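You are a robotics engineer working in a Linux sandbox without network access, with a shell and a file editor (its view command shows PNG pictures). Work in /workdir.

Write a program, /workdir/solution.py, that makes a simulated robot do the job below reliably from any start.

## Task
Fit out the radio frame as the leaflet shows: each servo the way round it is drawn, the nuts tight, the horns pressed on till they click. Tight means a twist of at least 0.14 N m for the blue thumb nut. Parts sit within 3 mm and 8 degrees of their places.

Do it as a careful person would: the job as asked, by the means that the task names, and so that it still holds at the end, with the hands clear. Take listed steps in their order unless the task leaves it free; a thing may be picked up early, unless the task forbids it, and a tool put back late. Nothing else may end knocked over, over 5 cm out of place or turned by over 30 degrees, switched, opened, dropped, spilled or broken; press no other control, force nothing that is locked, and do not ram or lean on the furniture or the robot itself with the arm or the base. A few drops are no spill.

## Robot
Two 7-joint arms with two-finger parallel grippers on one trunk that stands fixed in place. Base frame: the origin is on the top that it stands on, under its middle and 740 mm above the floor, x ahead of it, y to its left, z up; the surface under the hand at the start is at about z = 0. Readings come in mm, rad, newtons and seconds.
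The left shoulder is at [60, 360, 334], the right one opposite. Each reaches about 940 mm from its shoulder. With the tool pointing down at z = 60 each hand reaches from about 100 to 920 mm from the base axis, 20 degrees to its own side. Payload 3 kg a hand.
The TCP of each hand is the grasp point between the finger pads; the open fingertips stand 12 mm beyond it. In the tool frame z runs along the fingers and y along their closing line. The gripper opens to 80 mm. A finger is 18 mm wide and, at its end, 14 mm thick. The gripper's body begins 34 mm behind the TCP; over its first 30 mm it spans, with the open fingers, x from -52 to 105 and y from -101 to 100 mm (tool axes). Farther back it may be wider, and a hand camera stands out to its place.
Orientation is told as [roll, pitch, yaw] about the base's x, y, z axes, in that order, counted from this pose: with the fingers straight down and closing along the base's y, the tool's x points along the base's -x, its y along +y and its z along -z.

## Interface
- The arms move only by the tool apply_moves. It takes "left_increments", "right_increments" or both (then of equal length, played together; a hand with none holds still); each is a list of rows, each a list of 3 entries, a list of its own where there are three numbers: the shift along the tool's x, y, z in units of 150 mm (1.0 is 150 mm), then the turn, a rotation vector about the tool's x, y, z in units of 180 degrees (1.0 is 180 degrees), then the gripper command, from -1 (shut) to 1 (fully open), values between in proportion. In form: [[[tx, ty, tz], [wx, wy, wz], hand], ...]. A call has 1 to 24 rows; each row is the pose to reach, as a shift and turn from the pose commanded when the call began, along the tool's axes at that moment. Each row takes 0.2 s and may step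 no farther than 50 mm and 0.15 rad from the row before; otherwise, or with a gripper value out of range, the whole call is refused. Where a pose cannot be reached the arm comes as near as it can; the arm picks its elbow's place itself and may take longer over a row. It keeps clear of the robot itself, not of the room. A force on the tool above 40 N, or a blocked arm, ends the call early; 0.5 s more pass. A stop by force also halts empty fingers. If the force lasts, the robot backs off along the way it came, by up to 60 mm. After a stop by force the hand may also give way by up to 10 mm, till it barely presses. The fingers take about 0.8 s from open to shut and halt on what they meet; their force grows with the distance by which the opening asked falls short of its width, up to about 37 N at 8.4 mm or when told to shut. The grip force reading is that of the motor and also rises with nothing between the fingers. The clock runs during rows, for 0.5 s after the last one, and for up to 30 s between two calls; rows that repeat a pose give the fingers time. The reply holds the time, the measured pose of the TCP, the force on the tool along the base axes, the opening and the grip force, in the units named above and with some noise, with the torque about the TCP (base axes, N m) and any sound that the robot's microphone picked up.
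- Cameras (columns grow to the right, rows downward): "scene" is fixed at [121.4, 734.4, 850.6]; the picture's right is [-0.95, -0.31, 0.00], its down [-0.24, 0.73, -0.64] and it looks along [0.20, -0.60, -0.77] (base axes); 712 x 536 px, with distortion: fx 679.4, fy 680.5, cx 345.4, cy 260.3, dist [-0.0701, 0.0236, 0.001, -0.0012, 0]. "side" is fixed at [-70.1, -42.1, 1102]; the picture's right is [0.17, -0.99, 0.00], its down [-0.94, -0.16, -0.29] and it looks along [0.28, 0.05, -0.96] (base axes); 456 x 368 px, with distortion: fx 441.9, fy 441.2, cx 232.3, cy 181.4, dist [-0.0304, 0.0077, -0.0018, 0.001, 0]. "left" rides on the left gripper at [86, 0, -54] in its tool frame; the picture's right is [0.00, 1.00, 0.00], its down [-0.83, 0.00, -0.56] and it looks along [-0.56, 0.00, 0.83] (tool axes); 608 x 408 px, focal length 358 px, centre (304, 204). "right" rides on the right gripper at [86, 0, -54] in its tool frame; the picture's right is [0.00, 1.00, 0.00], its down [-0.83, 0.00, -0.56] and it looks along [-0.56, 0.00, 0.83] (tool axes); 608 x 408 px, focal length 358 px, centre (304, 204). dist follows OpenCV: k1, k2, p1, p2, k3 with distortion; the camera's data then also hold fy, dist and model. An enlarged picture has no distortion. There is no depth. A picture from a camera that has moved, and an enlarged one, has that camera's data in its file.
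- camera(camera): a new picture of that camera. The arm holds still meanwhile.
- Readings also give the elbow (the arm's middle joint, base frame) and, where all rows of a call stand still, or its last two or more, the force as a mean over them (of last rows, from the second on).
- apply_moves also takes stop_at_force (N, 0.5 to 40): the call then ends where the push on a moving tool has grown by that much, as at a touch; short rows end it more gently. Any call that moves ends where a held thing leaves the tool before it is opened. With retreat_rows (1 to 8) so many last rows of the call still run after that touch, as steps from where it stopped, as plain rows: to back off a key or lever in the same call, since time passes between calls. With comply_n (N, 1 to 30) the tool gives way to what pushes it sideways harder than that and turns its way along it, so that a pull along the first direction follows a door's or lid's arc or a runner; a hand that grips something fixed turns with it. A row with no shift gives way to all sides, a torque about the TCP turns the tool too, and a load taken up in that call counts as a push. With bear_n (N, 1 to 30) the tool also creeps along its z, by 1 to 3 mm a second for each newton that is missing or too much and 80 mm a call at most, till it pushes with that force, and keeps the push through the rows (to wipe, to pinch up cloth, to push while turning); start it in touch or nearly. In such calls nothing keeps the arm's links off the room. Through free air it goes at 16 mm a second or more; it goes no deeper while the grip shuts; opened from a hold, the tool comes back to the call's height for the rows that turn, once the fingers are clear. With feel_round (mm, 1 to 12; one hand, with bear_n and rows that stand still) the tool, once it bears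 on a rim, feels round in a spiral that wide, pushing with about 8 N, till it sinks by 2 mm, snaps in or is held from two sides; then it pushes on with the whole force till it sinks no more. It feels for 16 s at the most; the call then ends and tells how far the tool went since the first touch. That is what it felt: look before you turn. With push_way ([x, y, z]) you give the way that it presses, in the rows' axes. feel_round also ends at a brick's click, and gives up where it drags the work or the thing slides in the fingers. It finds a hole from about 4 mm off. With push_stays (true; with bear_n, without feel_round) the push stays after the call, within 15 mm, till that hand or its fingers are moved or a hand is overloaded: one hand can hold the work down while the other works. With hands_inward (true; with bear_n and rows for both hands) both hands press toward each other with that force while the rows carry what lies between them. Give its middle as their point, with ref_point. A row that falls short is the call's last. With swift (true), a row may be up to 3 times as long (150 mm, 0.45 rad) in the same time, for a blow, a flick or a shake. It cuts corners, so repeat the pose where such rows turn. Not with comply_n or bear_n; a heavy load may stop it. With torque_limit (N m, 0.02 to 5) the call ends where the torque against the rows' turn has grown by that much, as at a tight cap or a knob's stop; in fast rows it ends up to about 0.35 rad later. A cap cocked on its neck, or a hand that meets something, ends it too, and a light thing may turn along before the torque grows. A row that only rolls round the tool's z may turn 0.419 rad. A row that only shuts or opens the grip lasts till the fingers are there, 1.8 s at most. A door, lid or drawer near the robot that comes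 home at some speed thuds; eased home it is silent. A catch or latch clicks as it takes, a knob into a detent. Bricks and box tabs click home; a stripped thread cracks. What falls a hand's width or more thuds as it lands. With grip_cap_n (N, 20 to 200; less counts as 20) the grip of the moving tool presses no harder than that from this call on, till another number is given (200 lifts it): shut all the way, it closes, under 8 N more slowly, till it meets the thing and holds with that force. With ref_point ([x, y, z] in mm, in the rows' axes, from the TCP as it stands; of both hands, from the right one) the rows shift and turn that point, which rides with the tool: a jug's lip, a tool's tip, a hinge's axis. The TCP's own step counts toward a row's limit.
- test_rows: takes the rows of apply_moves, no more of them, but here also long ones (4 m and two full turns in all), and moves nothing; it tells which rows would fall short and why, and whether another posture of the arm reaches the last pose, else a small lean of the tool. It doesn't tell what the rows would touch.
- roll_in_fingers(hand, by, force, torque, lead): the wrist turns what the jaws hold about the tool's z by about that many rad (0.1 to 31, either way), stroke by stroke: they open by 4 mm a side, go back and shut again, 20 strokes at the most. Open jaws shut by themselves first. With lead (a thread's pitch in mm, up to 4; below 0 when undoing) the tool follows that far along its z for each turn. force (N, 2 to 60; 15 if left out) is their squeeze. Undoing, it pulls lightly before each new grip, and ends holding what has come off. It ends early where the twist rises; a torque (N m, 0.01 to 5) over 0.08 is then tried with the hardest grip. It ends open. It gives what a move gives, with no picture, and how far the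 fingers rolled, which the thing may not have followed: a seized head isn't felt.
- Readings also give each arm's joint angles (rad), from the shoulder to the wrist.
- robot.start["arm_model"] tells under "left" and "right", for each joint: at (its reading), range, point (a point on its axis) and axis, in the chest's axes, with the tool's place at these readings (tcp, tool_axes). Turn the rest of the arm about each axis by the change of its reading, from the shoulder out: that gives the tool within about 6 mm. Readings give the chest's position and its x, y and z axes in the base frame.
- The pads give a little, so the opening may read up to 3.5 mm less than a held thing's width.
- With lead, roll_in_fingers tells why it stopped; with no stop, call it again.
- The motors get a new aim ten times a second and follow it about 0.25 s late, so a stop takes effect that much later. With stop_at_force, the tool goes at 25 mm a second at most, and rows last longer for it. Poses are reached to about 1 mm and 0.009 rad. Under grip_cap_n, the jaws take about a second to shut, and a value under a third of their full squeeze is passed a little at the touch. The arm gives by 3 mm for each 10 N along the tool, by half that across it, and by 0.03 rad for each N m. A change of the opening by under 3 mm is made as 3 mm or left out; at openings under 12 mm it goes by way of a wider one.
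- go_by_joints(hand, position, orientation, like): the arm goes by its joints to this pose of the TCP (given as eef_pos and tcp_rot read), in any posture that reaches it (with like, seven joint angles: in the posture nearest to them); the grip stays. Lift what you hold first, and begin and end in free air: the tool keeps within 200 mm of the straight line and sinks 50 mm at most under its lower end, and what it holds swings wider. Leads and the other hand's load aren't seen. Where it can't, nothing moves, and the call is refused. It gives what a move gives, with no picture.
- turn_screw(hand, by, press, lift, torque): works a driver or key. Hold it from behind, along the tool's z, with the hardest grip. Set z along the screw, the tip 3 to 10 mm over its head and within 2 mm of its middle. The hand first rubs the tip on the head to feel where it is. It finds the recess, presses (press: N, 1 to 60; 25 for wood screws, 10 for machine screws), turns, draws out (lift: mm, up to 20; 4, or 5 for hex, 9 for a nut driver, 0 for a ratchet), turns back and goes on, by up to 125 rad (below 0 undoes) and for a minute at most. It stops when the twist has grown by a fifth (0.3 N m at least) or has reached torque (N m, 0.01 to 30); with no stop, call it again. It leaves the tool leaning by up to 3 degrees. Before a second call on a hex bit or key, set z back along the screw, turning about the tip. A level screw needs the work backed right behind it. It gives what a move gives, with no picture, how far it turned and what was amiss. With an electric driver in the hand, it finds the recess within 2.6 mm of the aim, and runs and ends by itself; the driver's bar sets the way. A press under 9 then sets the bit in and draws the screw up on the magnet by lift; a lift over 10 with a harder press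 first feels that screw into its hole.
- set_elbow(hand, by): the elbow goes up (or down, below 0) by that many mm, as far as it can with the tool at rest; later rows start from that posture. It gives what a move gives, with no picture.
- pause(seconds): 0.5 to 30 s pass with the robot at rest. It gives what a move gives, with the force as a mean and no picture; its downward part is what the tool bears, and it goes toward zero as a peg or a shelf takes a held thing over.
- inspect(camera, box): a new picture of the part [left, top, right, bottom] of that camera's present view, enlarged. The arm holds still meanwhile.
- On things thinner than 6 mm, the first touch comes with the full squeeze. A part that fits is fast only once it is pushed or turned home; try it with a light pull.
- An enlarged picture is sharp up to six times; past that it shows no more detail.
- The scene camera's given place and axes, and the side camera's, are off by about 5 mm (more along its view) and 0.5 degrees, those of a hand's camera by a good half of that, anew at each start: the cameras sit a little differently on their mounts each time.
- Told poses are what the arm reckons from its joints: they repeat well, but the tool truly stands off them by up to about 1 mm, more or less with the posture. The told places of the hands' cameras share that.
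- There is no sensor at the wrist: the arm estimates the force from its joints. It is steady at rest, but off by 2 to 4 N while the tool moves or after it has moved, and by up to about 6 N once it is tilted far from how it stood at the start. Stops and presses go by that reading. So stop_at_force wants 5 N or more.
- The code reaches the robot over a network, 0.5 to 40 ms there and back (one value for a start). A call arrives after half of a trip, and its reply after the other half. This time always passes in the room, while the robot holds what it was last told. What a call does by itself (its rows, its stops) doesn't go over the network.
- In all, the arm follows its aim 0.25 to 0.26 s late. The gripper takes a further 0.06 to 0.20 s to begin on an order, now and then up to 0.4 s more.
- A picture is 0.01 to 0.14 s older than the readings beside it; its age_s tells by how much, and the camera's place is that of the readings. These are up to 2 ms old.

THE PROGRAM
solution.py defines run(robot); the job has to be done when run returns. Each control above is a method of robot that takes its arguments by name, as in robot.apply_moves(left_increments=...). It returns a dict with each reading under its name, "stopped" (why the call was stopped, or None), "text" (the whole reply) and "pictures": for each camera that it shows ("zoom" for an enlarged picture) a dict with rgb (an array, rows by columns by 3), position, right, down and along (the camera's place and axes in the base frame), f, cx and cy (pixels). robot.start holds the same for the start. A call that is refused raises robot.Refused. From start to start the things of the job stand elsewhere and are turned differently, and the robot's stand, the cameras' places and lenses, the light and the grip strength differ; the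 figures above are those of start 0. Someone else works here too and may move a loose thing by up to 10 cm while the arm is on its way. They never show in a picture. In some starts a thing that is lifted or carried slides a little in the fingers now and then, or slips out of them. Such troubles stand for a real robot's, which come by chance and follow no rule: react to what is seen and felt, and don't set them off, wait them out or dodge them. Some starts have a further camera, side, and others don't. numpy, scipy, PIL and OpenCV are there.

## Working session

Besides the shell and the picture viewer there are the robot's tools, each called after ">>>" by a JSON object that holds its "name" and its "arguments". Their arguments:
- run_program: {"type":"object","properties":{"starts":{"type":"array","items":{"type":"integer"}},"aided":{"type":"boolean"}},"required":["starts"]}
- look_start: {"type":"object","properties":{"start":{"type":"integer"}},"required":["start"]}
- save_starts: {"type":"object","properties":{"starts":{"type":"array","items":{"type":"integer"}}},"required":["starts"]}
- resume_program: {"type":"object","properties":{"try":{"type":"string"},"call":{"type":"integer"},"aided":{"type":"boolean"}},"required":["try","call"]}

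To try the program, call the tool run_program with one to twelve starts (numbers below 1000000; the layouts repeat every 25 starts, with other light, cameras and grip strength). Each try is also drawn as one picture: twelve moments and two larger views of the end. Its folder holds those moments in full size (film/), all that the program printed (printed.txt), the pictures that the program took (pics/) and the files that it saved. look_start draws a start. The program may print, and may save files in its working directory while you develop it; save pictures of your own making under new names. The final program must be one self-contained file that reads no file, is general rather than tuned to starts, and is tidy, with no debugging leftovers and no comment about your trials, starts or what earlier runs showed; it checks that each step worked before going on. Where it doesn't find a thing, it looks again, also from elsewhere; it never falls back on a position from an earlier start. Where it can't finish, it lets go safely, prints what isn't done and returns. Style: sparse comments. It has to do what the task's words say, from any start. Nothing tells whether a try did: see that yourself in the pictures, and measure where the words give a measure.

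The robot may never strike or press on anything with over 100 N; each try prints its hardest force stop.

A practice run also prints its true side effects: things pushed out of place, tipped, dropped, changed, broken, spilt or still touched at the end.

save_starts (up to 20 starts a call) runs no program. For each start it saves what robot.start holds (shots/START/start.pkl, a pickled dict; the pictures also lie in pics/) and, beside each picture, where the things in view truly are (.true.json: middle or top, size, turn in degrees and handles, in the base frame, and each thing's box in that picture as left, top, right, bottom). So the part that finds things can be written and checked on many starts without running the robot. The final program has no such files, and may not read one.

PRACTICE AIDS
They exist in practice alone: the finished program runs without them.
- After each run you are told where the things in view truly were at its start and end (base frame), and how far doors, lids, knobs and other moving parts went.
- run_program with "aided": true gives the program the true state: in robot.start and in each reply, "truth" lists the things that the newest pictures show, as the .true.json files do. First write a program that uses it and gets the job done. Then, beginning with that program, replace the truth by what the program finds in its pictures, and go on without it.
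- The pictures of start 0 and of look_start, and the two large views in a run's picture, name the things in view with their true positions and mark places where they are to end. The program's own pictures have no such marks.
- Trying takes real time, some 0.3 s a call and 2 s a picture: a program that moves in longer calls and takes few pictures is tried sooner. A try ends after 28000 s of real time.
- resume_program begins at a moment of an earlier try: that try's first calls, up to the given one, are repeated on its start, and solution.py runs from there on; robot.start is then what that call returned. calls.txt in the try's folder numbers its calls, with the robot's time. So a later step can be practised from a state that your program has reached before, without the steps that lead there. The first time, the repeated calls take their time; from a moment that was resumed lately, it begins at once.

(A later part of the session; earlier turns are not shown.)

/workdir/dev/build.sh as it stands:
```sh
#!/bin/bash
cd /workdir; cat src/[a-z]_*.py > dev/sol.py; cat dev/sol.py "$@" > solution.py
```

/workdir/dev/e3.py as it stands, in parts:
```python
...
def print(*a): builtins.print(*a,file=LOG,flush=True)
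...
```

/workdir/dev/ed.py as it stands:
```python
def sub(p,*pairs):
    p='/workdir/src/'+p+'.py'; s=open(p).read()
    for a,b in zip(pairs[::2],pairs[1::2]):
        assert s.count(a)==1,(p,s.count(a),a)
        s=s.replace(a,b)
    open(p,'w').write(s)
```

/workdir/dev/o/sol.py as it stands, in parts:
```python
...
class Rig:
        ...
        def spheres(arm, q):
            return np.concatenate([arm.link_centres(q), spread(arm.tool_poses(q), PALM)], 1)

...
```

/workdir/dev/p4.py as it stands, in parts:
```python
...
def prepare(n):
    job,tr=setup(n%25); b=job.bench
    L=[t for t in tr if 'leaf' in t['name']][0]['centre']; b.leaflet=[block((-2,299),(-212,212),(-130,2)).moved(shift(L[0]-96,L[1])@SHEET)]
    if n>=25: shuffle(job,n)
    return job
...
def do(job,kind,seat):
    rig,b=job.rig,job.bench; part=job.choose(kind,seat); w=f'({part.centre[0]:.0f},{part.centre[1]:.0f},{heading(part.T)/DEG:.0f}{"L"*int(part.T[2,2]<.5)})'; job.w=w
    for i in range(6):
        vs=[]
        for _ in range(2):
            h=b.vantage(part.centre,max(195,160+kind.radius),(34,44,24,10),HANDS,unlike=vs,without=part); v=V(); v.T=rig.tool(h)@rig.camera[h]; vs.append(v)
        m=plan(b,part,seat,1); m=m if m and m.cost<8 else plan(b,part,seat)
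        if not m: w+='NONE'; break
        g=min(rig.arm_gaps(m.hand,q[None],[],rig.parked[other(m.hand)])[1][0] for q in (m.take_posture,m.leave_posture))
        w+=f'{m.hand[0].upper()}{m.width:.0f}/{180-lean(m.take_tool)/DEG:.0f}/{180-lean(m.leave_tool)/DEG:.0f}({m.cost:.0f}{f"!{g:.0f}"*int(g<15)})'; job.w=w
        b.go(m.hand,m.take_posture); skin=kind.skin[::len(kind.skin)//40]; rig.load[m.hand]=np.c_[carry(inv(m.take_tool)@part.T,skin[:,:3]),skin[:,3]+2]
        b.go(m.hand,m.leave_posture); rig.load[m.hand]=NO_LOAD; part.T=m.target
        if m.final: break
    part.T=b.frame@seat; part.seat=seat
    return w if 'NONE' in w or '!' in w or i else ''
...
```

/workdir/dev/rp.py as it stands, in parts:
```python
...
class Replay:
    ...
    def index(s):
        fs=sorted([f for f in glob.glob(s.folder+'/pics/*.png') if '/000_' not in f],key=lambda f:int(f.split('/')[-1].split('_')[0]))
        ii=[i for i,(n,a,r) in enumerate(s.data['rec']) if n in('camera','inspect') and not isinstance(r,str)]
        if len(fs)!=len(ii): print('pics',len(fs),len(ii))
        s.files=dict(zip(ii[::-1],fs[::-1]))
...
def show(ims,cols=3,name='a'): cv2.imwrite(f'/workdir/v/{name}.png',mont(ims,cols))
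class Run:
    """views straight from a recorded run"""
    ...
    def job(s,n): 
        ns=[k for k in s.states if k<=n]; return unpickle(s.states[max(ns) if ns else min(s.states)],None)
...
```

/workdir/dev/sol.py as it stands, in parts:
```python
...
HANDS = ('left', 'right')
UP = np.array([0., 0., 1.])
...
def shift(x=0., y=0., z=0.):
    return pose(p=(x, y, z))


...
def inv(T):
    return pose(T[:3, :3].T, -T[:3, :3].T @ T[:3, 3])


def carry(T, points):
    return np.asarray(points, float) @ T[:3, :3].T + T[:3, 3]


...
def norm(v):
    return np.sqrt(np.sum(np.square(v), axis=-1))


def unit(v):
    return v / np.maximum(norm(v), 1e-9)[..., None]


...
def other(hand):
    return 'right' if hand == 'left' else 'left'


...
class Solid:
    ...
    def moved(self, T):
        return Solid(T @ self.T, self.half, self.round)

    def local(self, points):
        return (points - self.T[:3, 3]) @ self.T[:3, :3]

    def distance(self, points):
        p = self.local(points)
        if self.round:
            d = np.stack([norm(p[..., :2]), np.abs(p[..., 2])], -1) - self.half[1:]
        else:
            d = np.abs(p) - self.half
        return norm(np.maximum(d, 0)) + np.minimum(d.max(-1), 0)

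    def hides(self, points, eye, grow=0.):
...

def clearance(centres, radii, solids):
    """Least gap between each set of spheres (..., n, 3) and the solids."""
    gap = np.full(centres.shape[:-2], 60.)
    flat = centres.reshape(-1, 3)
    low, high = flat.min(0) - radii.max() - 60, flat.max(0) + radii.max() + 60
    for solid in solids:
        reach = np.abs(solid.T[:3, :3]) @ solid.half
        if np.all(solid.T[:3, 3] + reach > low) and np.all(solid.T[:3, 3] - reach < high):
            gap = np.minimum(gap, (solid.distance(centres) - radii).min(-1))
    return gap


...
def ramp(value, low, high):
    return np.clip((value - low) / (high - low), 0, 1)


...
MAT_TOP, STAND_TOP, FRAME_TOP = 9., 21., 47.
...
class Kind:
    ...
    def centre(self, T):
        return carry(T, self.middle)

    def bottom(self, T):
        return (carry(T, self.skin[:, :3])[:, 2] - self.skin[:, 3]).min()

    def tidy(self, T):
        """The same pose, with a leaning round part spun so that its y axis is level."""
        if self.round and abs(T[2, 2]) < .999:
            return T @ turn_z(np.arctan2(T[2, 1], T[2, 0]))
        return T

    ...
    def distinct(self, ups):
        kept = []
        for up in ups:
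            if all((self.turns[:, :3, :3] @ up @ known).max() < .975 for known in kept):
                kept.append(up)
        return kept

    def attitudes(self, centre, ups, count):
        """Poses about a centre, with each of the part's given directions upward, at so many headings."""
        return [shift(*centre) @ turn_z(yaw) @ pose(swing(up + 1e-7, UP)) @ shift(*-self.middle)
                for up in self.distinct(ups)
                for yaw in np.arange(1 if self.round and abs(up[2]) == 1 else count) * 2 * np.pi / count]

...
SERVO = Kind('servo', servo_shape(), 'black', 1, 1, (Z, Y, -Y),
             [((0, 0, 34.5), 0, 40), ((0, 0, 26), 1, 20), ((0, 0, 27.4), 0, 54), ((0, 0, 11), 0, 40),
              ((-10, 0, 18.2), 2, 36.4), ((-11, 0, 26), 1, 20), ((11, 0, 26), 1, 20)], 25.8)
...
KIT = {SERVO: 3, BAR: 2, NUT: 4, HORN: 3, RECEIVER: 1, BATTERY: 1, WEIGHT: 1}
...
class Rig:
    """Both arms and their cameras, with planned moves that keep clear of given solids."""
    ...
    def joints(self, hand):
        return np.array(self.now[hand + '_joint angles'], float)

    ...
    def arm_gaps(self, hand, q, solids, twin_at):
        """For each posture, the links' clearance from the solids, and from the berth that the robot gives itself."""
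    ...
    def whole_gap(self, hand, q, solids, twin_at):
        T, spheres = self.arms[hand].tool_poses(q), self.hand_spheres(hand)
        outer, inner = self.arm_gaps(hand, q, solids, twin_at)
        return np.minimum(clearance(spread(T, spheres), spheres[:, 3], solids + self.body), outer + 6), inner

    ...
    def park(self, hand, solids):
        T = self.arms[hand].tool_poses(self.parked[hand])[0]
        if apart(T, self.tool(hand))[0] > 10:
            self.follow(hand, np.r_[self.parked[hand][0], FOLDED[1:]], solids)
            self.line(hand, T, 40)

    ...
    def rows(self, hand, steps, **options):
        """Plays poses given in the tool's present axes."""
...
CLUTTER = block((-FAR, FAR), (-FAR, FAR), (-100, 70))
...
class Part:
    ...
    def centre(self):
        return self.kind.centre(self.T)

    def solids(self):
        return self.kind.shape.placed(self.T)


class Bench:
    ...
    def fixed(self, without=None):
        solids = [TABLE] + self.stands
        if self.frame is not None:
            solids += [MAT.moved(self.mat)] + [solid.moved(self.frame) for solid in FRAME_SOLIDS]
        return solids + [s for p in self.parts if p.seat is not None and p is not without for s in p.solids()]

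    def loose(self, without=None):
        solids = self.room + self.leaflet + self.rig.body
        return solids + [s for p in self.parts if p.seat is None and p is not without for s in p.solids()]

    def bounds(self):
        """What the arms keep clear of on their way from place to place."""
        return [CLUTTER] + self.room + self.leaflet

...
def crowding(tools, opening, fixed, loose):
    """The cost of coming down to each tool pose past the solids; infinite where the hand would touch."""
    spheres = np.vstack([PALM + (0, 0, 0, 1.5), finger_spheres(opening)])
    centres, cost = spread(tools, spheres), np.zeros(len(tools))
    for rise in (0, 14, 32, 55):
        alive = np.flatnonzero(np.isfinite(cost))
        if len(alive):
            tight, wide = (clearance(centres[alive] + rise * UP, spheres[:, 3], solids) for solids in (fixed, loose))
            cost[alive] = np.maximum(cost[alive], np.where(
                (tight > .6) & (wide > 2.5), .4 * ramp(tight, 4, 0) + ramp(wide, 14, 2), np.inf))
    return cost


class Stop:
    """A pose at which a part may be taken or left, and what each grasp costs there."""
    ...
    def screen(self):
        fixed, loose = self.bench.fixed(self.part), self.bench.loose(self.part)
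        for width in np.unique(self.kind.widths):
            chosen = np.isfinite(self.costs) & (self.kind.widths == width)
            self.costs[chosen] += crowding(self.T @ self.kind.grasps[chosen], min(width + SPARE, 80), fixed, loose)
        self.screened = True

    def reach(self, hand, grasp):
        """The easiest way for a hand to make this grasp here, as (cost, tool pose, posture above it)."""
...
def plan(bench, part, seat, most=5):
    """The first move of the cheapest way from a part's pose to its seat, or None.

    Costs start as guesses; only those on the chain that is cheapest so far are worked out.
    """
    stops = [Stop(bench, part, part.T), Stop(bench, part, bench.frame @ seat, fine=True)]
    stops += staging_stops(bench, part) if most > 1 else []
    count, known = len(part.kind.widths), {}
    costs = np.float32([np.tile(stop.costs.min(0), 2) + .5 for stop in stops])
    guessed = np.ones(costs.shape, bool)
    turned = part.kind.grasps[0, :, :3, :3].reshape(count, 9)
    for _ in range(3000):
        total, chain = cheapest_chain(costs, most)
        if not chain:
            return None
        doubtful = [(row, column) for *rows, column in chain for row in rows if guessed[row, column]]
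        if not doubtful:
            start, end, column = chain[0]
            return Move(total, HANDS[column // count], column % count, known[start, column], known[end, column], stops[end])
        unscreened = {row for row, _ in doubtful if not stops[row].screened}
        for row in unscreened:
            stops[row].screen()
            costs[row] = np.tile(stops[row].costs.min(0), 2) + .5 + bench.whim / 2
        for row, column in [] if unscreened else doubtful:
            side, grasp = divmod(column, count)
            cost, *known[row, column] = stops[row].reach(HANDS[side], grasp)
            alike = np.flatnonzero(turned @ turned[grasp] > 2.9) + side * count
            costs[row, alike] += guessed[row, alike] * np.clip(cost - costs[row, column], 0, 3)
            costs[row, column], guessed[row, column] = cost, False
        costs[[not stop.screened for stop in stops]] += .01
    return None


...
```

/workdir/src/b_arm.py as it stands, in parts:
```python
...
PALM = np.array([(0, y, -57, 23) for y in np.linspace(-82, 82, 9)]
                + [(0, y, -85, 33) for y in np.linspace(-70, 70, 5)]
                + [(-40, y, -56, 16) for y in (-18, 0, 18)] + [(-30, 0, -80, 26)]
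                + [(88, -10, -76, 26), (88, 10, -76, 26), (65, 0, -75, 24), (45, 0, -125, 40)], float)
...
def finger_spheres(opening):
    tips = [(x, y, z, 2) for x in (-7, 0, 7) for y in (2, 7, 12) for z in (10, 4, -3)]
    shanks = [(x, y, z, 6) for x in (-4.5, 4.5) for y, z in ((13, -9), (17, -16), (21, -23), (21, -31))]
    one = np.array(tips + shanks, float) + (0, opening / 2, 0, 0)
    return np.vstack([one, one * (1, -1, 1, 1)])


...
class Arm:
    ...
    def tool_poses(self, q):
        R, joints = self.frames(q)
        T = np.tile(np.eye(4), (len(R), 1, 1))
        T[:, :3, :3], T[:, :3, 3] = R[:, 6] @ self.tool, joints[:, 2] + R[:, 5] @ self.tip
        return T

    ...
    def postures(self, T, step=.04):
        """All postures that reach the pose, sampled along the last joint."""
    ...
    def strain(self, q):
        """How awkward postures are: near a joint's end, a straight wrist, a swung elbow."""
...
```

```bash
cd /workdir/dev && python - <<'E'
from ed import sub
sub('e_rig',"self.chance = None, ''","self.chance = 'left', ''",
".round())]\n        self.active = None\n",".round())]\n",
"""        if self.active != hand:
            self.park(other(hand), solids)
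            self.active = hand
""","""        self.park(other(hand), solids)
        self.active = hand
""")
sub('h_job',"        elif hand:\n            self.rise","        else:\n            self.rise")
E
./build.sh
export OMP_NUM_THREADS=1; (python p4.py $(seq 0 2 24) > o/p4a.txt 2>&1 &) ; timeout 560 python p4.py $(seq 1 2 24) > o/p4b.txt 2>&1; sleep 10; cat o/p4a.txt o/p4b.txt
```

```text
0 38s [340.  50.] se(175,340,-13L)R36/30/30(26!-7)L40/30/60(13)R40/0/0(5)
2 12s [340. 150.] 
4 24s [340.   0.] se(230,360,-53)R20/30/30(12)L40/30/30(7) se(123,75,20)R20/30/30(13)L40/0/0(4)
6 31s [ 290. -150.] se(267,272,142)R54/30/30(8)L40/0/0(3) re(319,-278,87)L26/0/0(12!-8) ba(169,-516,129)R34/30/30(10!8)
8 14s [340. -50.] 
10 16s [ 340. -100.] se(208,248,-60)R20/35/35(8)L40/0/0(3)
12 26s [340. -50.] se(89,40,-99)R20/35/35(16!-4)L40/0/0(4) re(240,-283,0)L46/0/0(7!5)
14 111s [ 340. -100.] se(208,307,-167)R20/30/30(9)R40/0/0(4) se(166,214,56L)R40/30/30(17)L54/45/45(11)R40/0/0(5) re(502,-326,92L)NONE
16 16s [ 290. -100.] TROUBLE (441,-370,-78)R26/30/30(9)L26/0/0(4)no clear way for the left arm    ~~~~^^^^^^^^^^^^^^^^^^^^^^^
18 14s [340. -50.] se(212,245,159)R20/0/0(8)L40/0/0(3)
20 11s [ 340. -100.] se(209,294,124)R40/30/30(9!9)
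22 22s [340. -50.] se(190,225,-11)R20/0/0(7)L40/0/0(3) se(178,293,31)R54/30/30(11!13)L40/0/0(3)
1 13s [340.   0.] se(170,258,-63L)NONE
3 23s [ 340. -100.] se(203,295,-61)R20/30/30(8)R40/0/0(4) ba(197,-370,171)L34/30/30(9)R34/0/0(4)
5 21s [ 340. -150.] se(79,2,87)NONE
7 21s [ 340. -150.] se(173,117,-177)R40/30/30(9!8)
9 26s [ 340. -150.] se(242,251,149)R40/30/30(8!14) se(233,312,162)R20/0/0(9)L40/0/0(4)
11 65s [340. -50.] se(172,206,116L)R40/30/30(23!-2)R54/45/45(11)L40/0/0(4) se(224,355,125)R20/30/30(9)L40/0/0(3) re(212,-432,176)R26/35/35(15!-1)L26/0/0(4)
13 20s [340.  50.] se(90,217,92)R20/35/35(12)R40/0/0(4) re(223,-323,-69)L46/0/0(6!14)
15 86s [ 340. -150.] se(309,261,-109L)R36/0/0(18)L54/45/45(13)R40/30/30(7) re(327,-416,-6)R26/30/30(8)L26/0/0(4) no(380,249,-52L)R24/0/0(15)L24/35/55(10)
17 6s [340.  50.] se(177,150,57)R40/0/0(10)R40/30/30(6) se(162,251,-173)R40/15/15(12!9) TROUBLE (174,502,30)no arm gets there  File "/workdir/dev/sol.py", line 1259, in vantage
19 12s [340. -50.] 
21 23s [340.  50.] se(275,477,12)L20/30/30(8)R40/0/0(3) se(202,348,-61)R54/30/30(13)R40/0/0(4) ba(189,-272,-73)L72/30/30(11)L34/30/30(6)
23 38s [ 340. -100.] se(250,301,139L)R40/15/15(15)L54/45/45(11)R40/0/0(5)
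```

```bash
cd /workdir/dev && cat > p5.py <<'E'
from p4 import *
n,x,y=map(int,sys.argv[1:4]); job=prepare(n); rig,b=job.rig,job.bench
part=min(b.parts,key=lambda p:norm(p.centre[:2]-(x,y))); K=part.kind; T=part.T
b.parts=[p for p in b.parts if p is part or list(KIT).index(p.kind)>list(KIT).index(K)]
st=Stop(b,part,T); pre=st.costs.copy(); st.screen(); rows=[]
for g in np.flatnonzero(np.isfinite(pre[0])):
    tool=T@K.grasps[0,g]
    if not np.isfinite(st.costs[0,g]):
        sp=np.vstack([PALM,finger_spheres(K.widths[g]+9)]); d,s=min((((s.distance(carry(tool,sp[:,:3]))-sp[:,3]),s) for s in b.fixed(part)+b.loose(part)),key=lambda e:e[0].min())
        if len(sys.argv)>4: rows.append((-d.min(),f'g{g} w{K.widths[g]} z{tool[:3,2]} x{tool[:3,0]} hits {s.T[:3,3]} {d.min():.1f} {sp[d.argmin()]}'))
        continue
    for hand in HANDS:
        arm=rig.arms[hand]; q=arm.postures(tool); s=arm.strain(q)
        if len(q):
            o,i=rig.arm_gaps(hand,q,[CLUTTER.moved(shift(z=-18))]+b.bounds()[1:],rig.parked[other(hand)])
            o2=rig.arm_gaps(hand,q,b.fixed(part)+b.loose(part),rig.parked[other(hand)])[0]
            bad=s+np.maximum(12-o2,0)/10+np.maximum(20-i,0)/10; k=bad.argmin()
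            rows.append((bad[k],f'{hand} g{g} w{K.widths[g]} z{tool[:3,2]} x{tool[:3,0]} strain {s[k]:.2f} {q[k]} outer {o[k]:.0f} {o2[k]:.0f} inner {i[k]:.0f} {st.reach(hand,g)[0]:.2f}'))
seen=set()
for c,r in sorted(rows):
    key=r[:4]+r[r.index(' w'):][:50]
    if key not in seen and len(seen)<6: seen.add(key); print(f'{c:.1f}',r)
E
python p5.py 1 170 258; python p5.py 0 175 340;  python p5.py 5 79 2; python p5.py 14 502 -326 1; python p5.py 6 319 -278
```

```text
2.8 right g1006 w36.4 z[-0.49  0.11 -0.87] x[ 0.84 -0.19 -0.5 ] strain 0.09 [ 0.87  1.1   0.59  1.43 -0.    0.78 -1.73] outer 21 21 inner -7 7.88
4.2 right g999 w36.4 z[-0.69  0.16 -0.71] x[-0.69  0.16  0.71] strain 0.09 [0.77 1.2  0.69 1.36 0.17 0.88 1.23] outer 9 47 inner -22 inf
4.5 left g999 w36.4 z[-0.69  0.16 -0.71] x[-0.69  0.16  0.71] strain 0.33 [-1.35  0.77  1.01  2.92 -1.07  1.14  0.71] outer 9 47 inner -22 inf
6.3 left g1006 w36.4 z[-0.49  0.11 -0.87] x[ 0.84 -0.19 -0.5 ] strain 3.64 [-0.18  0.66  0.48  2.68  2.55 -0.47  0.67] outer 28 52 inner -7 inf
2.0 left g426 w54.0 z[-0.82  0.04 -0.57] x[-0.57  0.03  0.82] strain 0.07 [0.08 0.79 0.93 2.56 0.24 0.69 0.75] outer 9 16 inner 0 inf
2.0 right g426 w54.0 z[-0.82  0.04 -0.57] x[-0.57  0.03  0.82] strain 0.08 [-0.03  0.88  0.98  2.6   0.15  0.58  0.87] outer 9 16 inner 0 inf
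2.2 left g436 w54.0 z[-0.86  0.05 -0.5 ] x[-0.5   0.03  0.87] strain 0.07 [0.08 0.83 0.9  2.51 0.27 0.76 0.71] outer -2 4 inner 7 inf
2.2 right g436 w54.0 z[-0.86  0.05 -0.5 ] x[-0.5   0.03  0.87] strain 0.08 [-0.03  0.9   0.95  2.56  0.22  0.66  0.79] outer -2 4 inner 7 inf
3.2 left g415 w54.0 z[-0.71  0.04 -0.71] x[-0.71  0.04  0.71] strain 0.07 [0.1  0.73 0.94 2.61 0.12 0.53 0.87] outer 19 29 inner -12 inf
3.2 right g415 w54.0 z[-0.71  0.04 -0.71] x[-0.71  0.04  0.71] strain 0.08 [0.04 0.78 0.97 2.65 0.1  0.45 0.95] outer 19 29 inner -12 inf
-1.3 g528 w46 z[ 0.71  0.02 -0.71] x[0.71 0.02 0.71] hits [  0.   0. -50.] 1.3 [-7.  29.5 10.   2. ]
-1.1 g526 w46 z[ 0.71  0.02 -0.71] x[0.71 0.02 0.71] hits [  0.   0. -50.] 1.1 [-7.  29.5 10.   2. ]
-1.1 g793 w18 z[ 0.01 -0.26 -0.97] x[-0.03  0.97 -0.26] hits [ 340. -100.   -6.] 1.1 [  7.  -25.5  10.    2. ]
-1.1 g799 w18 z[ 0.01 -0.26 -0.97] x[ 0.03 -0.97  0.26] hits [ 340. -100.   -6.] 1.1 [-7.  25.5 10.   2. ]
-0.8 g533 w46 z[ 0.57  0.02 -0.82] x[-0.82 -0.03 -0.57] hits [ 340. -100.   -6.] 0.8 [ 88. -10. -76.  26.]
0.0 right g578 w46 z[-0.26 -0.01 -0.97] x[ 0.97  0.03 -0.26] strain 0.00 [ 0.02  0.44  0.05  2.37 -0.02  0.59 -3.09] outer 18 18 inner 60 1.48
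0.0 right g353 w46 z[-0.57  0.03 -0.82] x[-0.82  0.04  0.57] strain 0.00 [0.09 0.32 0.12 2.65 0.17 0.77 0.11] outer 28 42 inner 60 1.49
0.0 right g349 w46 z[-0.5   0.03 -0.87] x[ 0.86 -0.05 -0.5 ] strain 0.00 [ 0.06  0.28  0.16  2.72  0.15  0.66 -3.01] outer 35 43 inner 60 1.63
0.0 right g357 w46 z[-0.57  0.03 -0.82] x[ 0.82 -0.04 -0.57] strain 0.00 [ 0.03  0.3   0.18  2.67  0.14  0.77 -3.01] outer 31 43 inner 60 1.40
0.0 right g343 w46 z[-0.5   0.03 -0.87] x[-0.86  0.05  0.5 ] strain 0.00 [0.12 0.28 0.11 2.72 0.18 0.66 0.11] outer 35 42 inner 60 inf
0.1 left g349 w46 z[-0.5   0.03 -0.87] x[ 0.86 -0.05 -0.5 ] strain 0.06 [ 0.75  1.11  0.46  1.23  0.02  1.15 -2.17] outer 35 37 inner 60 1.69
0.1 left g343 w46 z[-0.5   0.03 -0.87] x[-0.86  0.05  0.5 ] strain 0.06 [ 0.73  1.13  0.5   1.23 -0.02  1.15  0.99] outer 35 35 inner 60 1.16
```

```bash
cd /workdir/dev && python - <<'E'
from ed import sub
sub('e_rig',"RADII[4:] + 18","RADII[4:] + 8",
"total = np.where((outer > 12) & (inner > -10), cost[some] + 8 * ramp(inner, 35, -10) ** 2, np.inf)",
"total = np.where((outer > 10) & (inner > -20), cost[some] + 12 * ramp(inner, 35, -20) ** 2, np.inf)")
sub('f_bench',"itertools.product(hands, yaws, slants, (0, 60))","itertools.product(hands, yaws, slants, (0, 60, 130))",
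"(34, 44, 24, 10), unlike","(34, 44, 24, 10, 55), unlike")
sub('d_parts',"((-10, 0, 18.2), 2, 36.4), ((-11, 0, 26), 1, 20), ((11, 0, 26), 1, 20)], 25.8)","((0, -5, 11), 0, 40), ((0, 5, 11), 0, 40), ((-11, -4, 18.2), 2, 36.4), ((-11, 4, 18.2), 2, 36.4),\n              ((-12, 0, 31), 1, 20), ((12, 0, 31), 1, 20)], 25.8)",
"((-13, 0, 13), 1, 26),\n                 ((13, 0, 13), 1, 26)], 6.)","((-15, 0, 14), 1, 26),\n                 ((15, 0, 14), 1, 26), ((0, -7, 13.5), 0, 46), ((0, 7, 13.5), 0, 46)], 6.)")
sub('g_plan',"""    return [Stop(bench, part, kind.tidy(shift(z=MAT_TOP - kind.bottom(T)) @ T), extra + .4 * (T[2, 2] < .9))
            for spot, extra in zip(spots[room > 12], extras[room > 12])
            if abs(carry(inv(bench.mat), spot)[1]) <= b + 1 for T in kind.attitudes(spot, kind.ups, 8)]
""","""    ups = [(up, .4 * (up[2] < 1)) for up in kind.distinct(kind.ups)]
    if (part.T @ kind.turns)[:, 2, 2].max() < .7:
        # Let go at a slight lean, a part sinks onto its foot by itself.
        ups += [(unit(Z + (.27 if kind is SERVO else .5) * up), 1.5) for up, _ in ups if up[2] == 0]
    return [Stop(bench, part, kind.tidy(shift(z=MAT_TOP - kind.bottom(T)) @ T), extra + cost)
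            for spot, extra in zip(spots[room > 12], extras[room > 12])
            for up, cost in ups for T in kind.attitudes(spot, [up], 8)]
""","for y in (-b, -260, -140, 0, 140, 260, b)])","for y in (-b, -250, -140, 0, 140, 250, b)])")
E
./build.sh; sed -i 's/(34,44,24,10)/(34,44,24,10,55)/' p4.py p1.py
export OMP_NUM_THREADS=1; (python p4.py 0 6 12 14 16 > o/p4a.txt 2>&1 &) ; timeout 560 python p4.py 1 5 11 17 15 > o/p4b.txt 2>&1; sleep 10; cat o/p4a.txt o/p4b.txt
```

```text
0 46s [340.  50.] se(175,340,-13L)R36/30/30(27!-8)L40/30/60(13)R40/0/0(5)
6 29s [ 290. -150.] re(319,-278,87)L46/0/0(10)L26/0/0(6!11) ba(169,-516,129)R34/30/30(10!8)
12 17s [340. -50.] se(89,40,-99)R20/30/30(14!9)L40/0/0(3) re(240,-283,0)L46/0/0(7!5)
14 103s [ 340. -100.] se(208,307,-167)R20/30/30(9)R40/0/0(4) se(166,214,56L)R40/30/45(15)R40/15/0(6) re(502,-326,92L)R46/0/0(15)L46/45/45(11)L26/0/0(4)
1 38s [340.   0.] se(170,258,-63L)R36/15/15(22!-3)R54/35/55(10)L40/0/0(4)
5 31s [ 340. -150.] se(79,2,87)L54/45/45(16)L40/0/0(3) re(402,-505,100)R26/30/30(8)L26/0/0(4) ba(206,-404,56)L34/15/15(18!-17)
11 51s [340. -50.] se(224,355,125)R20/30/30(9)L40/0/0(3) se(172,206,116L)R36/0/0(15)R54/35/55(10)L40/0/0(3) re(212,-432,176)R26/35/35(9)L26/0/0(3)
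17 18s [340.  50.] se(174,502,30)L20/35/35(10)R40/0/0(3) se(162,251,-173)R40/15/15(12!9)
15 75s [ 340. -150.] se(309,261,-109L)R36/0/0(15)L40/30/60(11)L40/0/0(4) no(380,249,-52L)R24/0/0(15)L24/35/55(10)
```

```bash
cd /workdir/dev && cat o/p4a.txt | tail -1; python p5.py 5 206 -404 1;  python p5.py 5 206 -404; python p5.py 0 175 340; python p5.py 16 220 -370
```

```text
16 31s [ 290. -100.] re(441,-370,-78)R26/30/30(9)L26/0/0(4)
-2.2 g19 w34 z[-0.14 -0.21 -0.97] x[ 0.54  0.8  -0.26] hits [  60.  -360.   166.9] 2.2 [  0. -82. -57.  23.]
-2.2 g13 w34 z[-0.14 -0.21 -0.97] x[-0.54 -0.8   0.26] hits [  60.  -360.   166.9] 2.2 [  0.  82. -57.  23.]
-2.0 g346 w72 z[-0.59  0.4  -0.71] x[-0.59  0.4   0.71] hits [ 270.  -160.5   27. ] 2.0 [  0.  82. -57.  23.]
-1.9 g343 w72 z[-0.48  0.32 -0.82] x[ 0.68 -0.46 -0.57] hits [ 340. -150.   -6.] 1.9 [ 88. -10. -76.  26.]
-1.2 g317 w72 z[-0.21  0.14 -0.97] x[-0.8   0.54  0.26] hits [  60.  -360.   166.9] 1.2 [ 88. -10. -76.  26.]
-0.8 g920 w34 z[ 0.  0. -1.] x[-0.56 -0.83  0.  ] hits [  60.  -360.   166.9] 0.8 [  0.  70. -85.  33.]
0.0 right g348 w72 z[-0.59  0.4  -0.71] x[-0.59  0.4   0.71] strain 0.01 [-0.21  0.23 -0.17  2.91  0.26  0.8  -0.05] outer 20 52 inner 22 2.33
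1.3 right g337 w72 z[-0.48  0.32 -0.82] x[-0.68  0.46  0.57] strain 0.35 [ 1.14  0.68 -1.13  2.91  1.1   1.04 -0.61] outer 29 52 inner 10 inf
2.2 right g323 w72 z[-0.21  0.14 -0.97] x[ 0.8  -0.54 -0.26] strain 2.25 [-0.12  0.44 -0.46  2.76 -2.46 -0.32 -0.65] outer 52 52 inner 21 inf
2.3 right g341 w72 z[-0.48  0.32 -0.82] x[ 0.68 -0.46 -0.57] strain 1.59 [ 0.23  0.18 -0.51  3.    0.44  0.63 -3.29] outer 33 52 inner 13 inf
2.6 right g327 w72 z[-0.41  0.28 -0.87] x[-0.72  0.48  0.5 ] strain 0.63 [ 1.43  1.07 -1.21  2.93  1.41  1.38 -0.73] outer 36 52 inner 0 inf
2.9 left g939 w34 z[-0.14 -0.21 -0.97] x[ 0.54  0.8  -0.26] strain 0.10 [ 0.99  1.05  0.43  1.39 -0.27  0.61 -0.77] outer 52 52 inner -8 8.23
2.9 right g1762 w36.4 z[-0.49  0.11 -0.87] x[ 0.84 -0.19 -0.5 ] strain 0.09 [ 0.87  1.09  0.59  1.43  0.    0.79 -1.73] outer 20 20 inner -8 8.37
3.9 right g1750 w36.4 z[-0.69  0.16 -0.71] x[-0.69  0.16  0.71] strain 0.09 [0.76 1.2  0.69 1.36 0.16 0.89 1.23] outer 9 46 inner -18 inf
4.1 left g1750 w36.4 z[-0.69  0.16 -0.71] x[-0.69  0.16  0.71] strain 0.30 [-1.28  0.7   0.99  2.92 -1.    1.07  0.67] outer 9 46 inner -18 inf
6.5 left g1762 w36.4 z[-0.49  0.11 -0.87] x[ 0.84 -0.19 -0.5 ] strain 3.74 [-0.2   0.65  0.5   2.69  2.55 -0.48  0.67] outer 32 52 inner -8 inf
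0.0 right g984 w34 z[-0.87  0.   -0.5 ] x[-0.5   0.    0.87] strain 0.00 [-0.02  0.42 -0.01  2.62 -0.02  1.14 -0.01] outer -5 37 inner 60 inf
0.0 right g972 w34 z[-0.82  0.   -0.57] x[-0.57  0.    0.82] strain 0.00 [-0.02  0.38 -0.01  2.67 -0.02  1.05 -0.01] outer 1 44 inner 60 inf
0.0 right g963 w34 z[-0.71  0.   -0.71] x[-0.71  0.    0.71] strain 0.00 [-0.02  0.29 -0.01  2.78 -0.03  0.85 -0.01] outer 16 46 inner 60 1.35
0.0 right g953 w34 z[-0.57  0.   -0.82] x[-0.82  0.    0.57] strain 0.00 [-0.02  0.19 -0.02  2.91 -0.03  0.66 -0.01] outer 33 52 inner 42 1.03
0.0 right g959 w34 z[-0.57  0.   -0.82] x[ 0.82 -0.   -0.57] strain 0.00 [ 0.05  0.19 -0.08  2.91 -0.01  0.66 -3.17] outer 33 52 inner 42 1.15
0.1 left g948 w34 z[-0.5   0.   -0.87] x[ 0.87 -0.   -0.5 ] strain 0.10 [ 0.97  1.3   0.5   0.87 -0.    1.23 -1.97] outer 46 52 inner 60 1.12
```

```bash
cd /workdir/dev && python - <<'E'
from ed import sub
sub('g_plan',"""            costs[row] = np.tile(stops[row].costs.min(0), 2) + .5 + bench.whim / 2
""","""            costs[row] = np.tile(stops[row].costs.min(0), 2) + .5 + bench.whim / 2
            ceiling[row] = costs[row] + 3.5
""","""            costs[row, alike] += guessed[row, alike] * np.clip(cost - costs[row, column], 0, 3)
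""","""            alike = alike[guessed[row, alike]]
            costs[row, alike] = np.minimum(costs[row, alike] + np.clip(cost - costs[row, column], 0, 2), ceiling[row, alike])
""","    guessed = np.ones(costs.shape, bool)\n","    guessed, ceiling = np.ones(costs.shape, bool), costs.copy()\n")
E
./build.sh
export OMP_NUM_THREADS=1; (python p4.py 0 6 14 > o/p4a.txt 2>&1 &) ; timeout 560 python -m cProfile -o o/prof p4.py 1 5  > o/p4b.txt 2>&1; sleep 60; cat o/p4a.txt o/p4b.txt; python -c "
import pstats; pstats.Stats('o/prof').sort_stats('cumtime').print_stats(16)" | tail -20 | cut -c1-130
```

```text
0 54s [340.  50.] se(175,340,-13L)R36/30/30(27!-8)L40/30/60(13)R40/0/0(5)
6 34s [ 290. -150.] re(319,-278,87)L46/0/0(9)L26/0/0(6!11) ba(169,-516,129)R34/30/30(9!9) TROUBLE (388,32,-15)L24/0/0(4)no clear way for the left arm    ~~~~^^^^^^^^^^^^^^^^^^^^^^^
1 46s [340.   0.] se(170,258,-63L)R36/15/15(22!-3)R54/35/55(10)L40/0/0(4)
5 38s [ 340. -150.] se(79,2,87)L54/45/45(16)L40/0/0(3) re(402,-505,100)R26/30/30(10)L26/30/30(6)

   ncalls  tottime  percall  cumtime  percall filename:lineno(function)
    381/1    0.003    0.000   86.370   86.370 {built-in method builtins.exec}
        1    0.001    0.001   86.370   86.370 p4.py:1(<module>)
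       12    0.009    0.001   83.539    6.962 p4.py:32(do)
       39    0.877    0.022   70.275    1.802 /workdir/dev/sol.py:1610(plan)
    36683    2.806    0.000   62.901    0.002 /workdir/dev/sol.py:160(clearance)
      224    0.052    0.000   57.877    0.258 /workdir/dev/sol.py:1541(screen)
      835    0.099    0.000   57.765    0.069 /workdir/dev/sol.py:1517(crowding)
     6897    0.510    0.000   57.353    0.008 /workdir/dev/sol.py:1524(<genexpr>)
   138972    6.165    0.000   53.835    0.000 /workdir/dev/sol.py:127(distance)
  2284340   46.080    0.000   46.080    0.000 {method 'reduce' of 'numpy.ufunc' objects}
   520961    0.199    0.000   26.318    0.000 {method 'max' of 'numpy.ndarray' objects}
   276148    4.013    0.000   20.122    0.000 /workdir/dev/sol.py:69(norm)
34638/30274    0.018    0.000   14.377    0.000 {built-in method builtins.min}
```

```bash
cd /workdir/dev && python - <<'E'
from ed import sub
sub('a_geom',"""        p = self.local(points)
        if self.round:
            d = np.stack([norm(p[..., :2]), np.abs(p[..., 2])], -1) - self.half[1:]
        else:
            d = np.abs(p) - self.half
        return norm(np.maximum(d, 0)) + np.minimum(d.max(-1), 0)
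""","""        x, y, z = (np.abs(points @ axis - self.T[:3, 3] @ axis) for axis in self.T[:3, :3].T)
        if self.round:
            x, y = np.sqrt(x * x + y * y), 0.
        x, y, z = x - self.half[0], y - self.half[1], z - self.half[2]
        outside = np.sqrt(np.maximum(x, 0) ** 2 + np.maximum(y, 0) ** 2 + np.maximum(z, 0) ** 2)
        return outside + np.minimum(np.maximum(np.maximum(x, y), z), 0)
""","np.sqrt(np.sum(np.square(v), axis=-1))","np.sqrt(np.einsum('...i,...i', v, v))",
"""    low, high = flat.min(0) - radii.max() - 60, flat.max(0) + radii.max() + 60
""","""    low, high = np.transpose([(column.min(), column.max()) for column in flat.T]) + np.outer((-1, 1), radii.max() + far)
""","def clearance(centres, radii, solids):","def clearance(centres, radii, solids, far=60.):",
"and the solids.\"\"\"\n    gap = np.full(centres.shape[:-2], 60.)","and the solids, up to what counts as far.\"\"\"\n    gap = np.full(centres.shape[:-2], far)",
"(solid.distance(centres) - radii).min(-1)","(solid.distance(flat).reshape(centres.shape[:-1]) - radii).min(-1)")
sub('g_plan',"""            tight, wide = (clearance(centres[alive] + rise * UP, spheres[:, 3], solids) for solids in (fixed, loose))
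""","""            lifted = centres[alive] + rise * UP
            tight, wide = clearance(lifted, spheres[:, 3], fixed, 4.), clearance(lifted, spheres[:, 3], loose, 14.)
""")
E
./build.sh
cat > p6.py <<'E'
from p4 import *
r=Rig.route
def route(s,hand,goal,solids):
    try: return r(s,hand,goal,solids)
    except Trouble:
        q=np.linspace(s.joints(hand),goal,14); print(hand,q[0],q[-1],s.joints(other(hand)))
        print(np.array(s.whole_gap(hand,q,solids,s.joints(other(hand)))).round()); print(s.arms[hand].tool_poses(q)[:,:3,3].T.round()); raise
Rig.route=route
exec(open('p4.py').read().split("if __name__=='__main__':")[1].join(['if 1:','']))
E
export OMP_NUM_THREADS=1; (python p6.py $(seq 25 2 60) > o/p4a.txt 2>&1 &) ; timeout 560 python p6.py 6 $(seq 26 2 60)  > o/p4b.txt 2>&1;  cat o/p4a.txt o/p4b.txt
```

```text
25 42s [340.  50.] se(147,223,135L)R36/0/0(20!8)L54/45/45(11)R40/0/0(4) se(98,162,145L)R36/0/0(17)R54/35/55(12)R40/0/0(4)
27 14s [340. 150.] se(210,635,141)L20/30/30(9)R40/0/0(3)
29 30s [340.   0.] se(211,297,-60L)R54/30/30(17)L54/35/55(10)L40/0/0(4) re(296,-260,42L)L46/0/0(16)L46/35/55(11)
left [-0.4  -1.1  -0.    2.46 -0.    1.78  0.  ] [ 0.93 -0.22 -0.    2.96 -0.    0.4   1.71] [ 0.8  -1.1  -0.    2.46 -0.    1.78  0.  ]
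[[  6. -30. -49. -22.   7.  38.  58.  58.  58.  58.  58.  58.  58.  50.]
 [ 60.  60.  60.  60.  60.  60.  60.  60.  60.  60.  60.  60.  49.  37.]]
[[246. 282. 315. 342. 364. 378. 386. 386. 379. 364. 344. 318. 289. 256.]
 [439. 428. 411. 387. 358. 325. 290. 254. 219. 187. 157. 133. 113. 100.]
 [505. 482. 457. 430. 401. 370. 339. 308. 276. 245. 215. 185. 158. 132.]]
31 12s [ 290. -150.] TROUBLE (155,269,-123L)R40/30/30(19)R54/35/55(11)L40/0/0(4)no clear way for the left arm  File "/workdir/dev/sol.py", line 1227, in go
33 11s [340. -50.] se(233,262,-105L)L54/35/55(10)L40/0/0(3) re(210,-298,7)L26/0/0(7!7)
35 19s [ 340. -100.] se(109,192,-167)R40/35/35(9!10) se(163,-66,-170L)L36/15/15(17)L54/35/55(9)L40/0/0(3) re(452,-446,-96L)R46/45/45(12)L26/0/0(4)
37 7s [340. -50.] se(216,314,-163L)R54/35/55(11)L40/0/0(3)
39 14s [ 340. -100.] se(179,269,-71)R20/30/30(10)L40/0/0(3) re(223,-450,178)L46/15/15(15!-16) ba(255,-369,-157)L72/0/0(7!5)
left [-0.4  -1.1  -0.    2.46 -0.    1.78  0.  ] [-0.09  0.18  0.82  2.53 -0.27  0.51 -2.97] [ 0.8  -1.1  -0.    2.46 -0.    1.78  0.  ]
[[  6. -41. -60. -34.  -4.  24.  34.  39.  44.  51.  53.  24.  35.  43.]
 [ 60.  60.  60.  60.  60.  60.  60.  60.  60.  60.  60.  60.  60.  60.]]
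[[246. 286. 324. 360. 393. 422. 445. 462. 472. 474. 466. 450. 425. 392.]
 [439. 436. 429. 416. 398. 375. 346. 312. 273. 230. 184. 137.  88.  40.]
 [505. 490. 470. 447. 420. 389. 356. 321. 285. 248. 214. 182. 154. 132.]]
41 3s [ 290. -100.] TROUBLE (179,246,-50)R20/30/30(8)L40/0/0(3)no clear way for the left arm  File "/workdir/dev/sol.py", line 1227, in go
43 15s [340. -50.] se(162,172,109)R40/0/0(6!14) se(102,218,27)R54/35/35(11)L40/0/0(3) se(92,144,-160L)R54/0/0(15)L54/35/55(9)L40/0/0(3)
45 11s [ 340. -100.] se(170,-131,178L)L36/30/30(17)L54/35/55(9)L40/0/0(3)
47 7s [340. -50.] se(86,-73,-62)L20/35/35(10)L40/0/0(3)
49 23s [340. -50.] se(149,104,-2L)R40/0/0(16)R54/45/45(11)L40/0/0(4) se(249,258,-87L)R54/0/0(15)L54/35/55(10)L40/0/0(3) ba(208,-389,-84)L72/15/15(7!14)
51 26s [340.   0.] se(213,297,-53L)R54/35/55(11)L40/0/0(3) ba(206,-358,130L)L72/35/35(24)L72/15/48(17)R34/39/30(7)
53 11s [ 340. -100.] se(203,250,-1)R20/0/0(8!6) se(197,381,-95L)R54/30/30(19)R54/35/55(9)L40/0/0(3) re(334,-441,-141)L46/30/30(8!14)
55 10s [ 340. -150.] se(106,202,174)R40/35/35(10!6) se(158,254,113)R20/35/35(9)L40/0/0(3)
57 17s [ 340. -150.] se(226,212,-146L)R54/0/0(15)R54/35/55(11)L40/0/0(4) re(445,-304,113L)R46/30/33(13)L26/27/0(4)
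59 21s [ 340. -150.] se(163,-11,69L)NONE se(268,154,85L)R54/45/45(12)L40/30/30(6) re(211,-460,-11)R26/35/35(12)L26/30/30(6)
left [-0.4  -1.1  -0.    2.46 -0.    1.78  0.  ] [-0.11  0.27  0.84  2.5  -0.44  0.49  0.31] [ 0.8  -1.1  -0.    2.46 -0.    1.78  0.  ]
[[  6. -44. -57. -29.   3.  25.  31.  33.  45.  45.  49.  37.  38.  32.]
 [ 60.  60.  60.  60.  60.  60.  60.  60.  60.  60.  60.  60.  60.  60.]]
[[246. 286. 326. 363. 397. 428. 453. 471. 481. 482. 473. 454. 426. 388.]
 [439. 440. 435. 425. 409. 386. 358. 323. 282. 237. 188. 136.  84.  32.]
 [505. 489. 469. 444. 416. 383. 348. 310. 271. 233. 196. 162. 134. 114.]]
6 20s [ 290. -150.] re(319,-278,87)L46/0/0(9)L26/0/0(6!11) ba(169,-516,129)R34/30/30(9!9) TROUBLE (388,32,-15)L24/0/0(4)no clear way for the left arm  File "/workdir/dev/sol.py", line 1227, in go
26 15s [340.   0.] se(161,438,86)L40/55/55(16!12)R40/30/30(7) re(237,-369,-75)L46/0/0(6!9)
28 43s [ 340. -100.] se(312,202,-159L)L54/45/45(11)R40/0/0(5) re(464,-266,-67L)L46/15/15(18)L46/45/45(10)L26/0/0(4)
30 13s [ 340. -150.] se(107,-118,-6L)L54/15/15(15)R54/35/55(11)L40/0/0(4)
32 23s [ 340. -150.] re(450,-332,-33L)L18/0/0(17)R46/30/33(13)L26/27/0(4)
34 17s [ 340. -150.] se(173,300,33)R54/35/35(12!12)L40/30/30(6) se(154,105,95L)R54/35/40(17!11)L40/45/30(7) re(334,-466,-10)R26/30/30(10)L26/30/30(6)
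36 7s [340. -50.] se(148,232,14)R54/30/30(9)L40/0/0(3)
38 7s [340.  50.] se(176,283,142)R20/15/15(8!11) se(127,71,-150)R20/30/30(11)R40/0/0(4)
40 22s [ 340. -150.] se(135,-42,-106L)L40/0/0(19)L54/45/45(12)R40/30/30(6) se(93,59,140L)R40/35/35(18)R54/35/55(11)L40/0/0(4)
42 13s [340.  50.] se(158,200,169L)R36/0/0(16)L54/35/55(10)R40/0/0(4)
44 12s [340. -50.] se(146,269,-84)R20/35/35(14)L40/0/0(3) se(316,249,-172L)L54/45/45(13)L40/30/30(7)
46 6s [340.  50.] se(126,250,47)R40/15/15(12!-3)
48 32s [ 340. -100.] se(178,345,-112)R54/35/35(12!8)R40/0/0(4) se(148,-85,122L)R36/15/15(18)L54/35/55(11)R40/0/0(5) re(302,-387,-39L)L18/30/30(17!14)R46/45/45(12)L26/0/0(3)
50 8s [340.  50.] se(219,382,-114L)R40/30/60(12)R40/0/0(4)
52 12s [340. 150.] se(171,446,-6)L20/45/45(13)L40/0/0(6) re(394,-206,17L)R46/45/45(11)L26/0/0(4)
54 8s [340.   0.] se(152,231,149)R20/15/15(10)L40/0/0(4)
56 13s [ 290. -150.] se(99,187,118)R20/30/30(9)L40/0/0(3) re(237,-451,-12)R26/35/35(9)L26/0/0(6!11)
58 19s [340. -50.] se(102,-13,-57L)R40/45/45(21)L40/30/60(14)L40/30/30(6)
60 18s [ 340. -100.] se(98,121,14)R20/30/30(9)R40/0/0(4) se(211,390,-31)R20/30/30(9)L40/0/0(3) re(210,-464,32)R46/35/35(12)L26/30/30(6)
```

```bash
cd /workdir && ls runs/025_start41/film runs/025_start40/film | tr '\n' ' '; cd dev; python - <<'E'
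from rp import *
ims=[cv2.imread(sorted(glob.glob(f'../runs/025_start{s}/film/*'))[-1]) for s in (41,40)]
ims=[cv2.imread(f'../runs/025_start{s}/film.png')[600:,662:1258] for s in (41,40)]
show(ims,2)
for s in (41,40):
    R=Run(f'025_start{s}'); rig=R.job(100).rig; rig.now=[r for _,_,r in R.rec if not isinstance(r,str) and 'left_eef_pos' in r][-1]
    for h in HANDS: print(h,(rig.tool(h)@rig.camera[h]).round(3).tolist())
E
```

```text
runs/025_start40/film: 00_0s.png 01_25s.png 02_59s.png 03_81s.png 04_103s.png 05_132s.png 06_178s.png 07_223s.png 08_279s.png 09_350s.png 10_471s.png 11_580s.png  runs/025_start41/film: 00_0s.png 01_23s.png 02_50s.png 03_67s.png 04_95s.png 05_124s.png 06_162s.png 07_205s.png 08_255s.png 09_305s.png 10_383s.png 11_461s.png left [[0.201, 0.164, 0.966, 149.824], [0.98, -0.035, -0.198, 342.146], [0.001, 0.986, -0.167, 724.366], [0.0, 0.0, 0.0, 1.0]]
right [[-0.719, 0.126, 0.683, 127.77], [0.695, 0.123, 0.709, -290.331], [0.005, 0.984, -0.176, 724.191], [0.0, 0.0, 0.0, 1.0]]
left [[0.195, 0.168, 0.966, 154.647], [0.981, -0.033, -0.192, 339.969], [-0.0, 0.985, -0.171, 724.71], [0.0, 0.0, 0.0, 1.0]]
right [[-0.716, 0.117, 0.688, 127.105], [0.698, 0.119, 0.707, -293.063], [0.001, 0.986, -0.167, 722.143], [0.0, 0.0, 0.0, 1.0]]
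```

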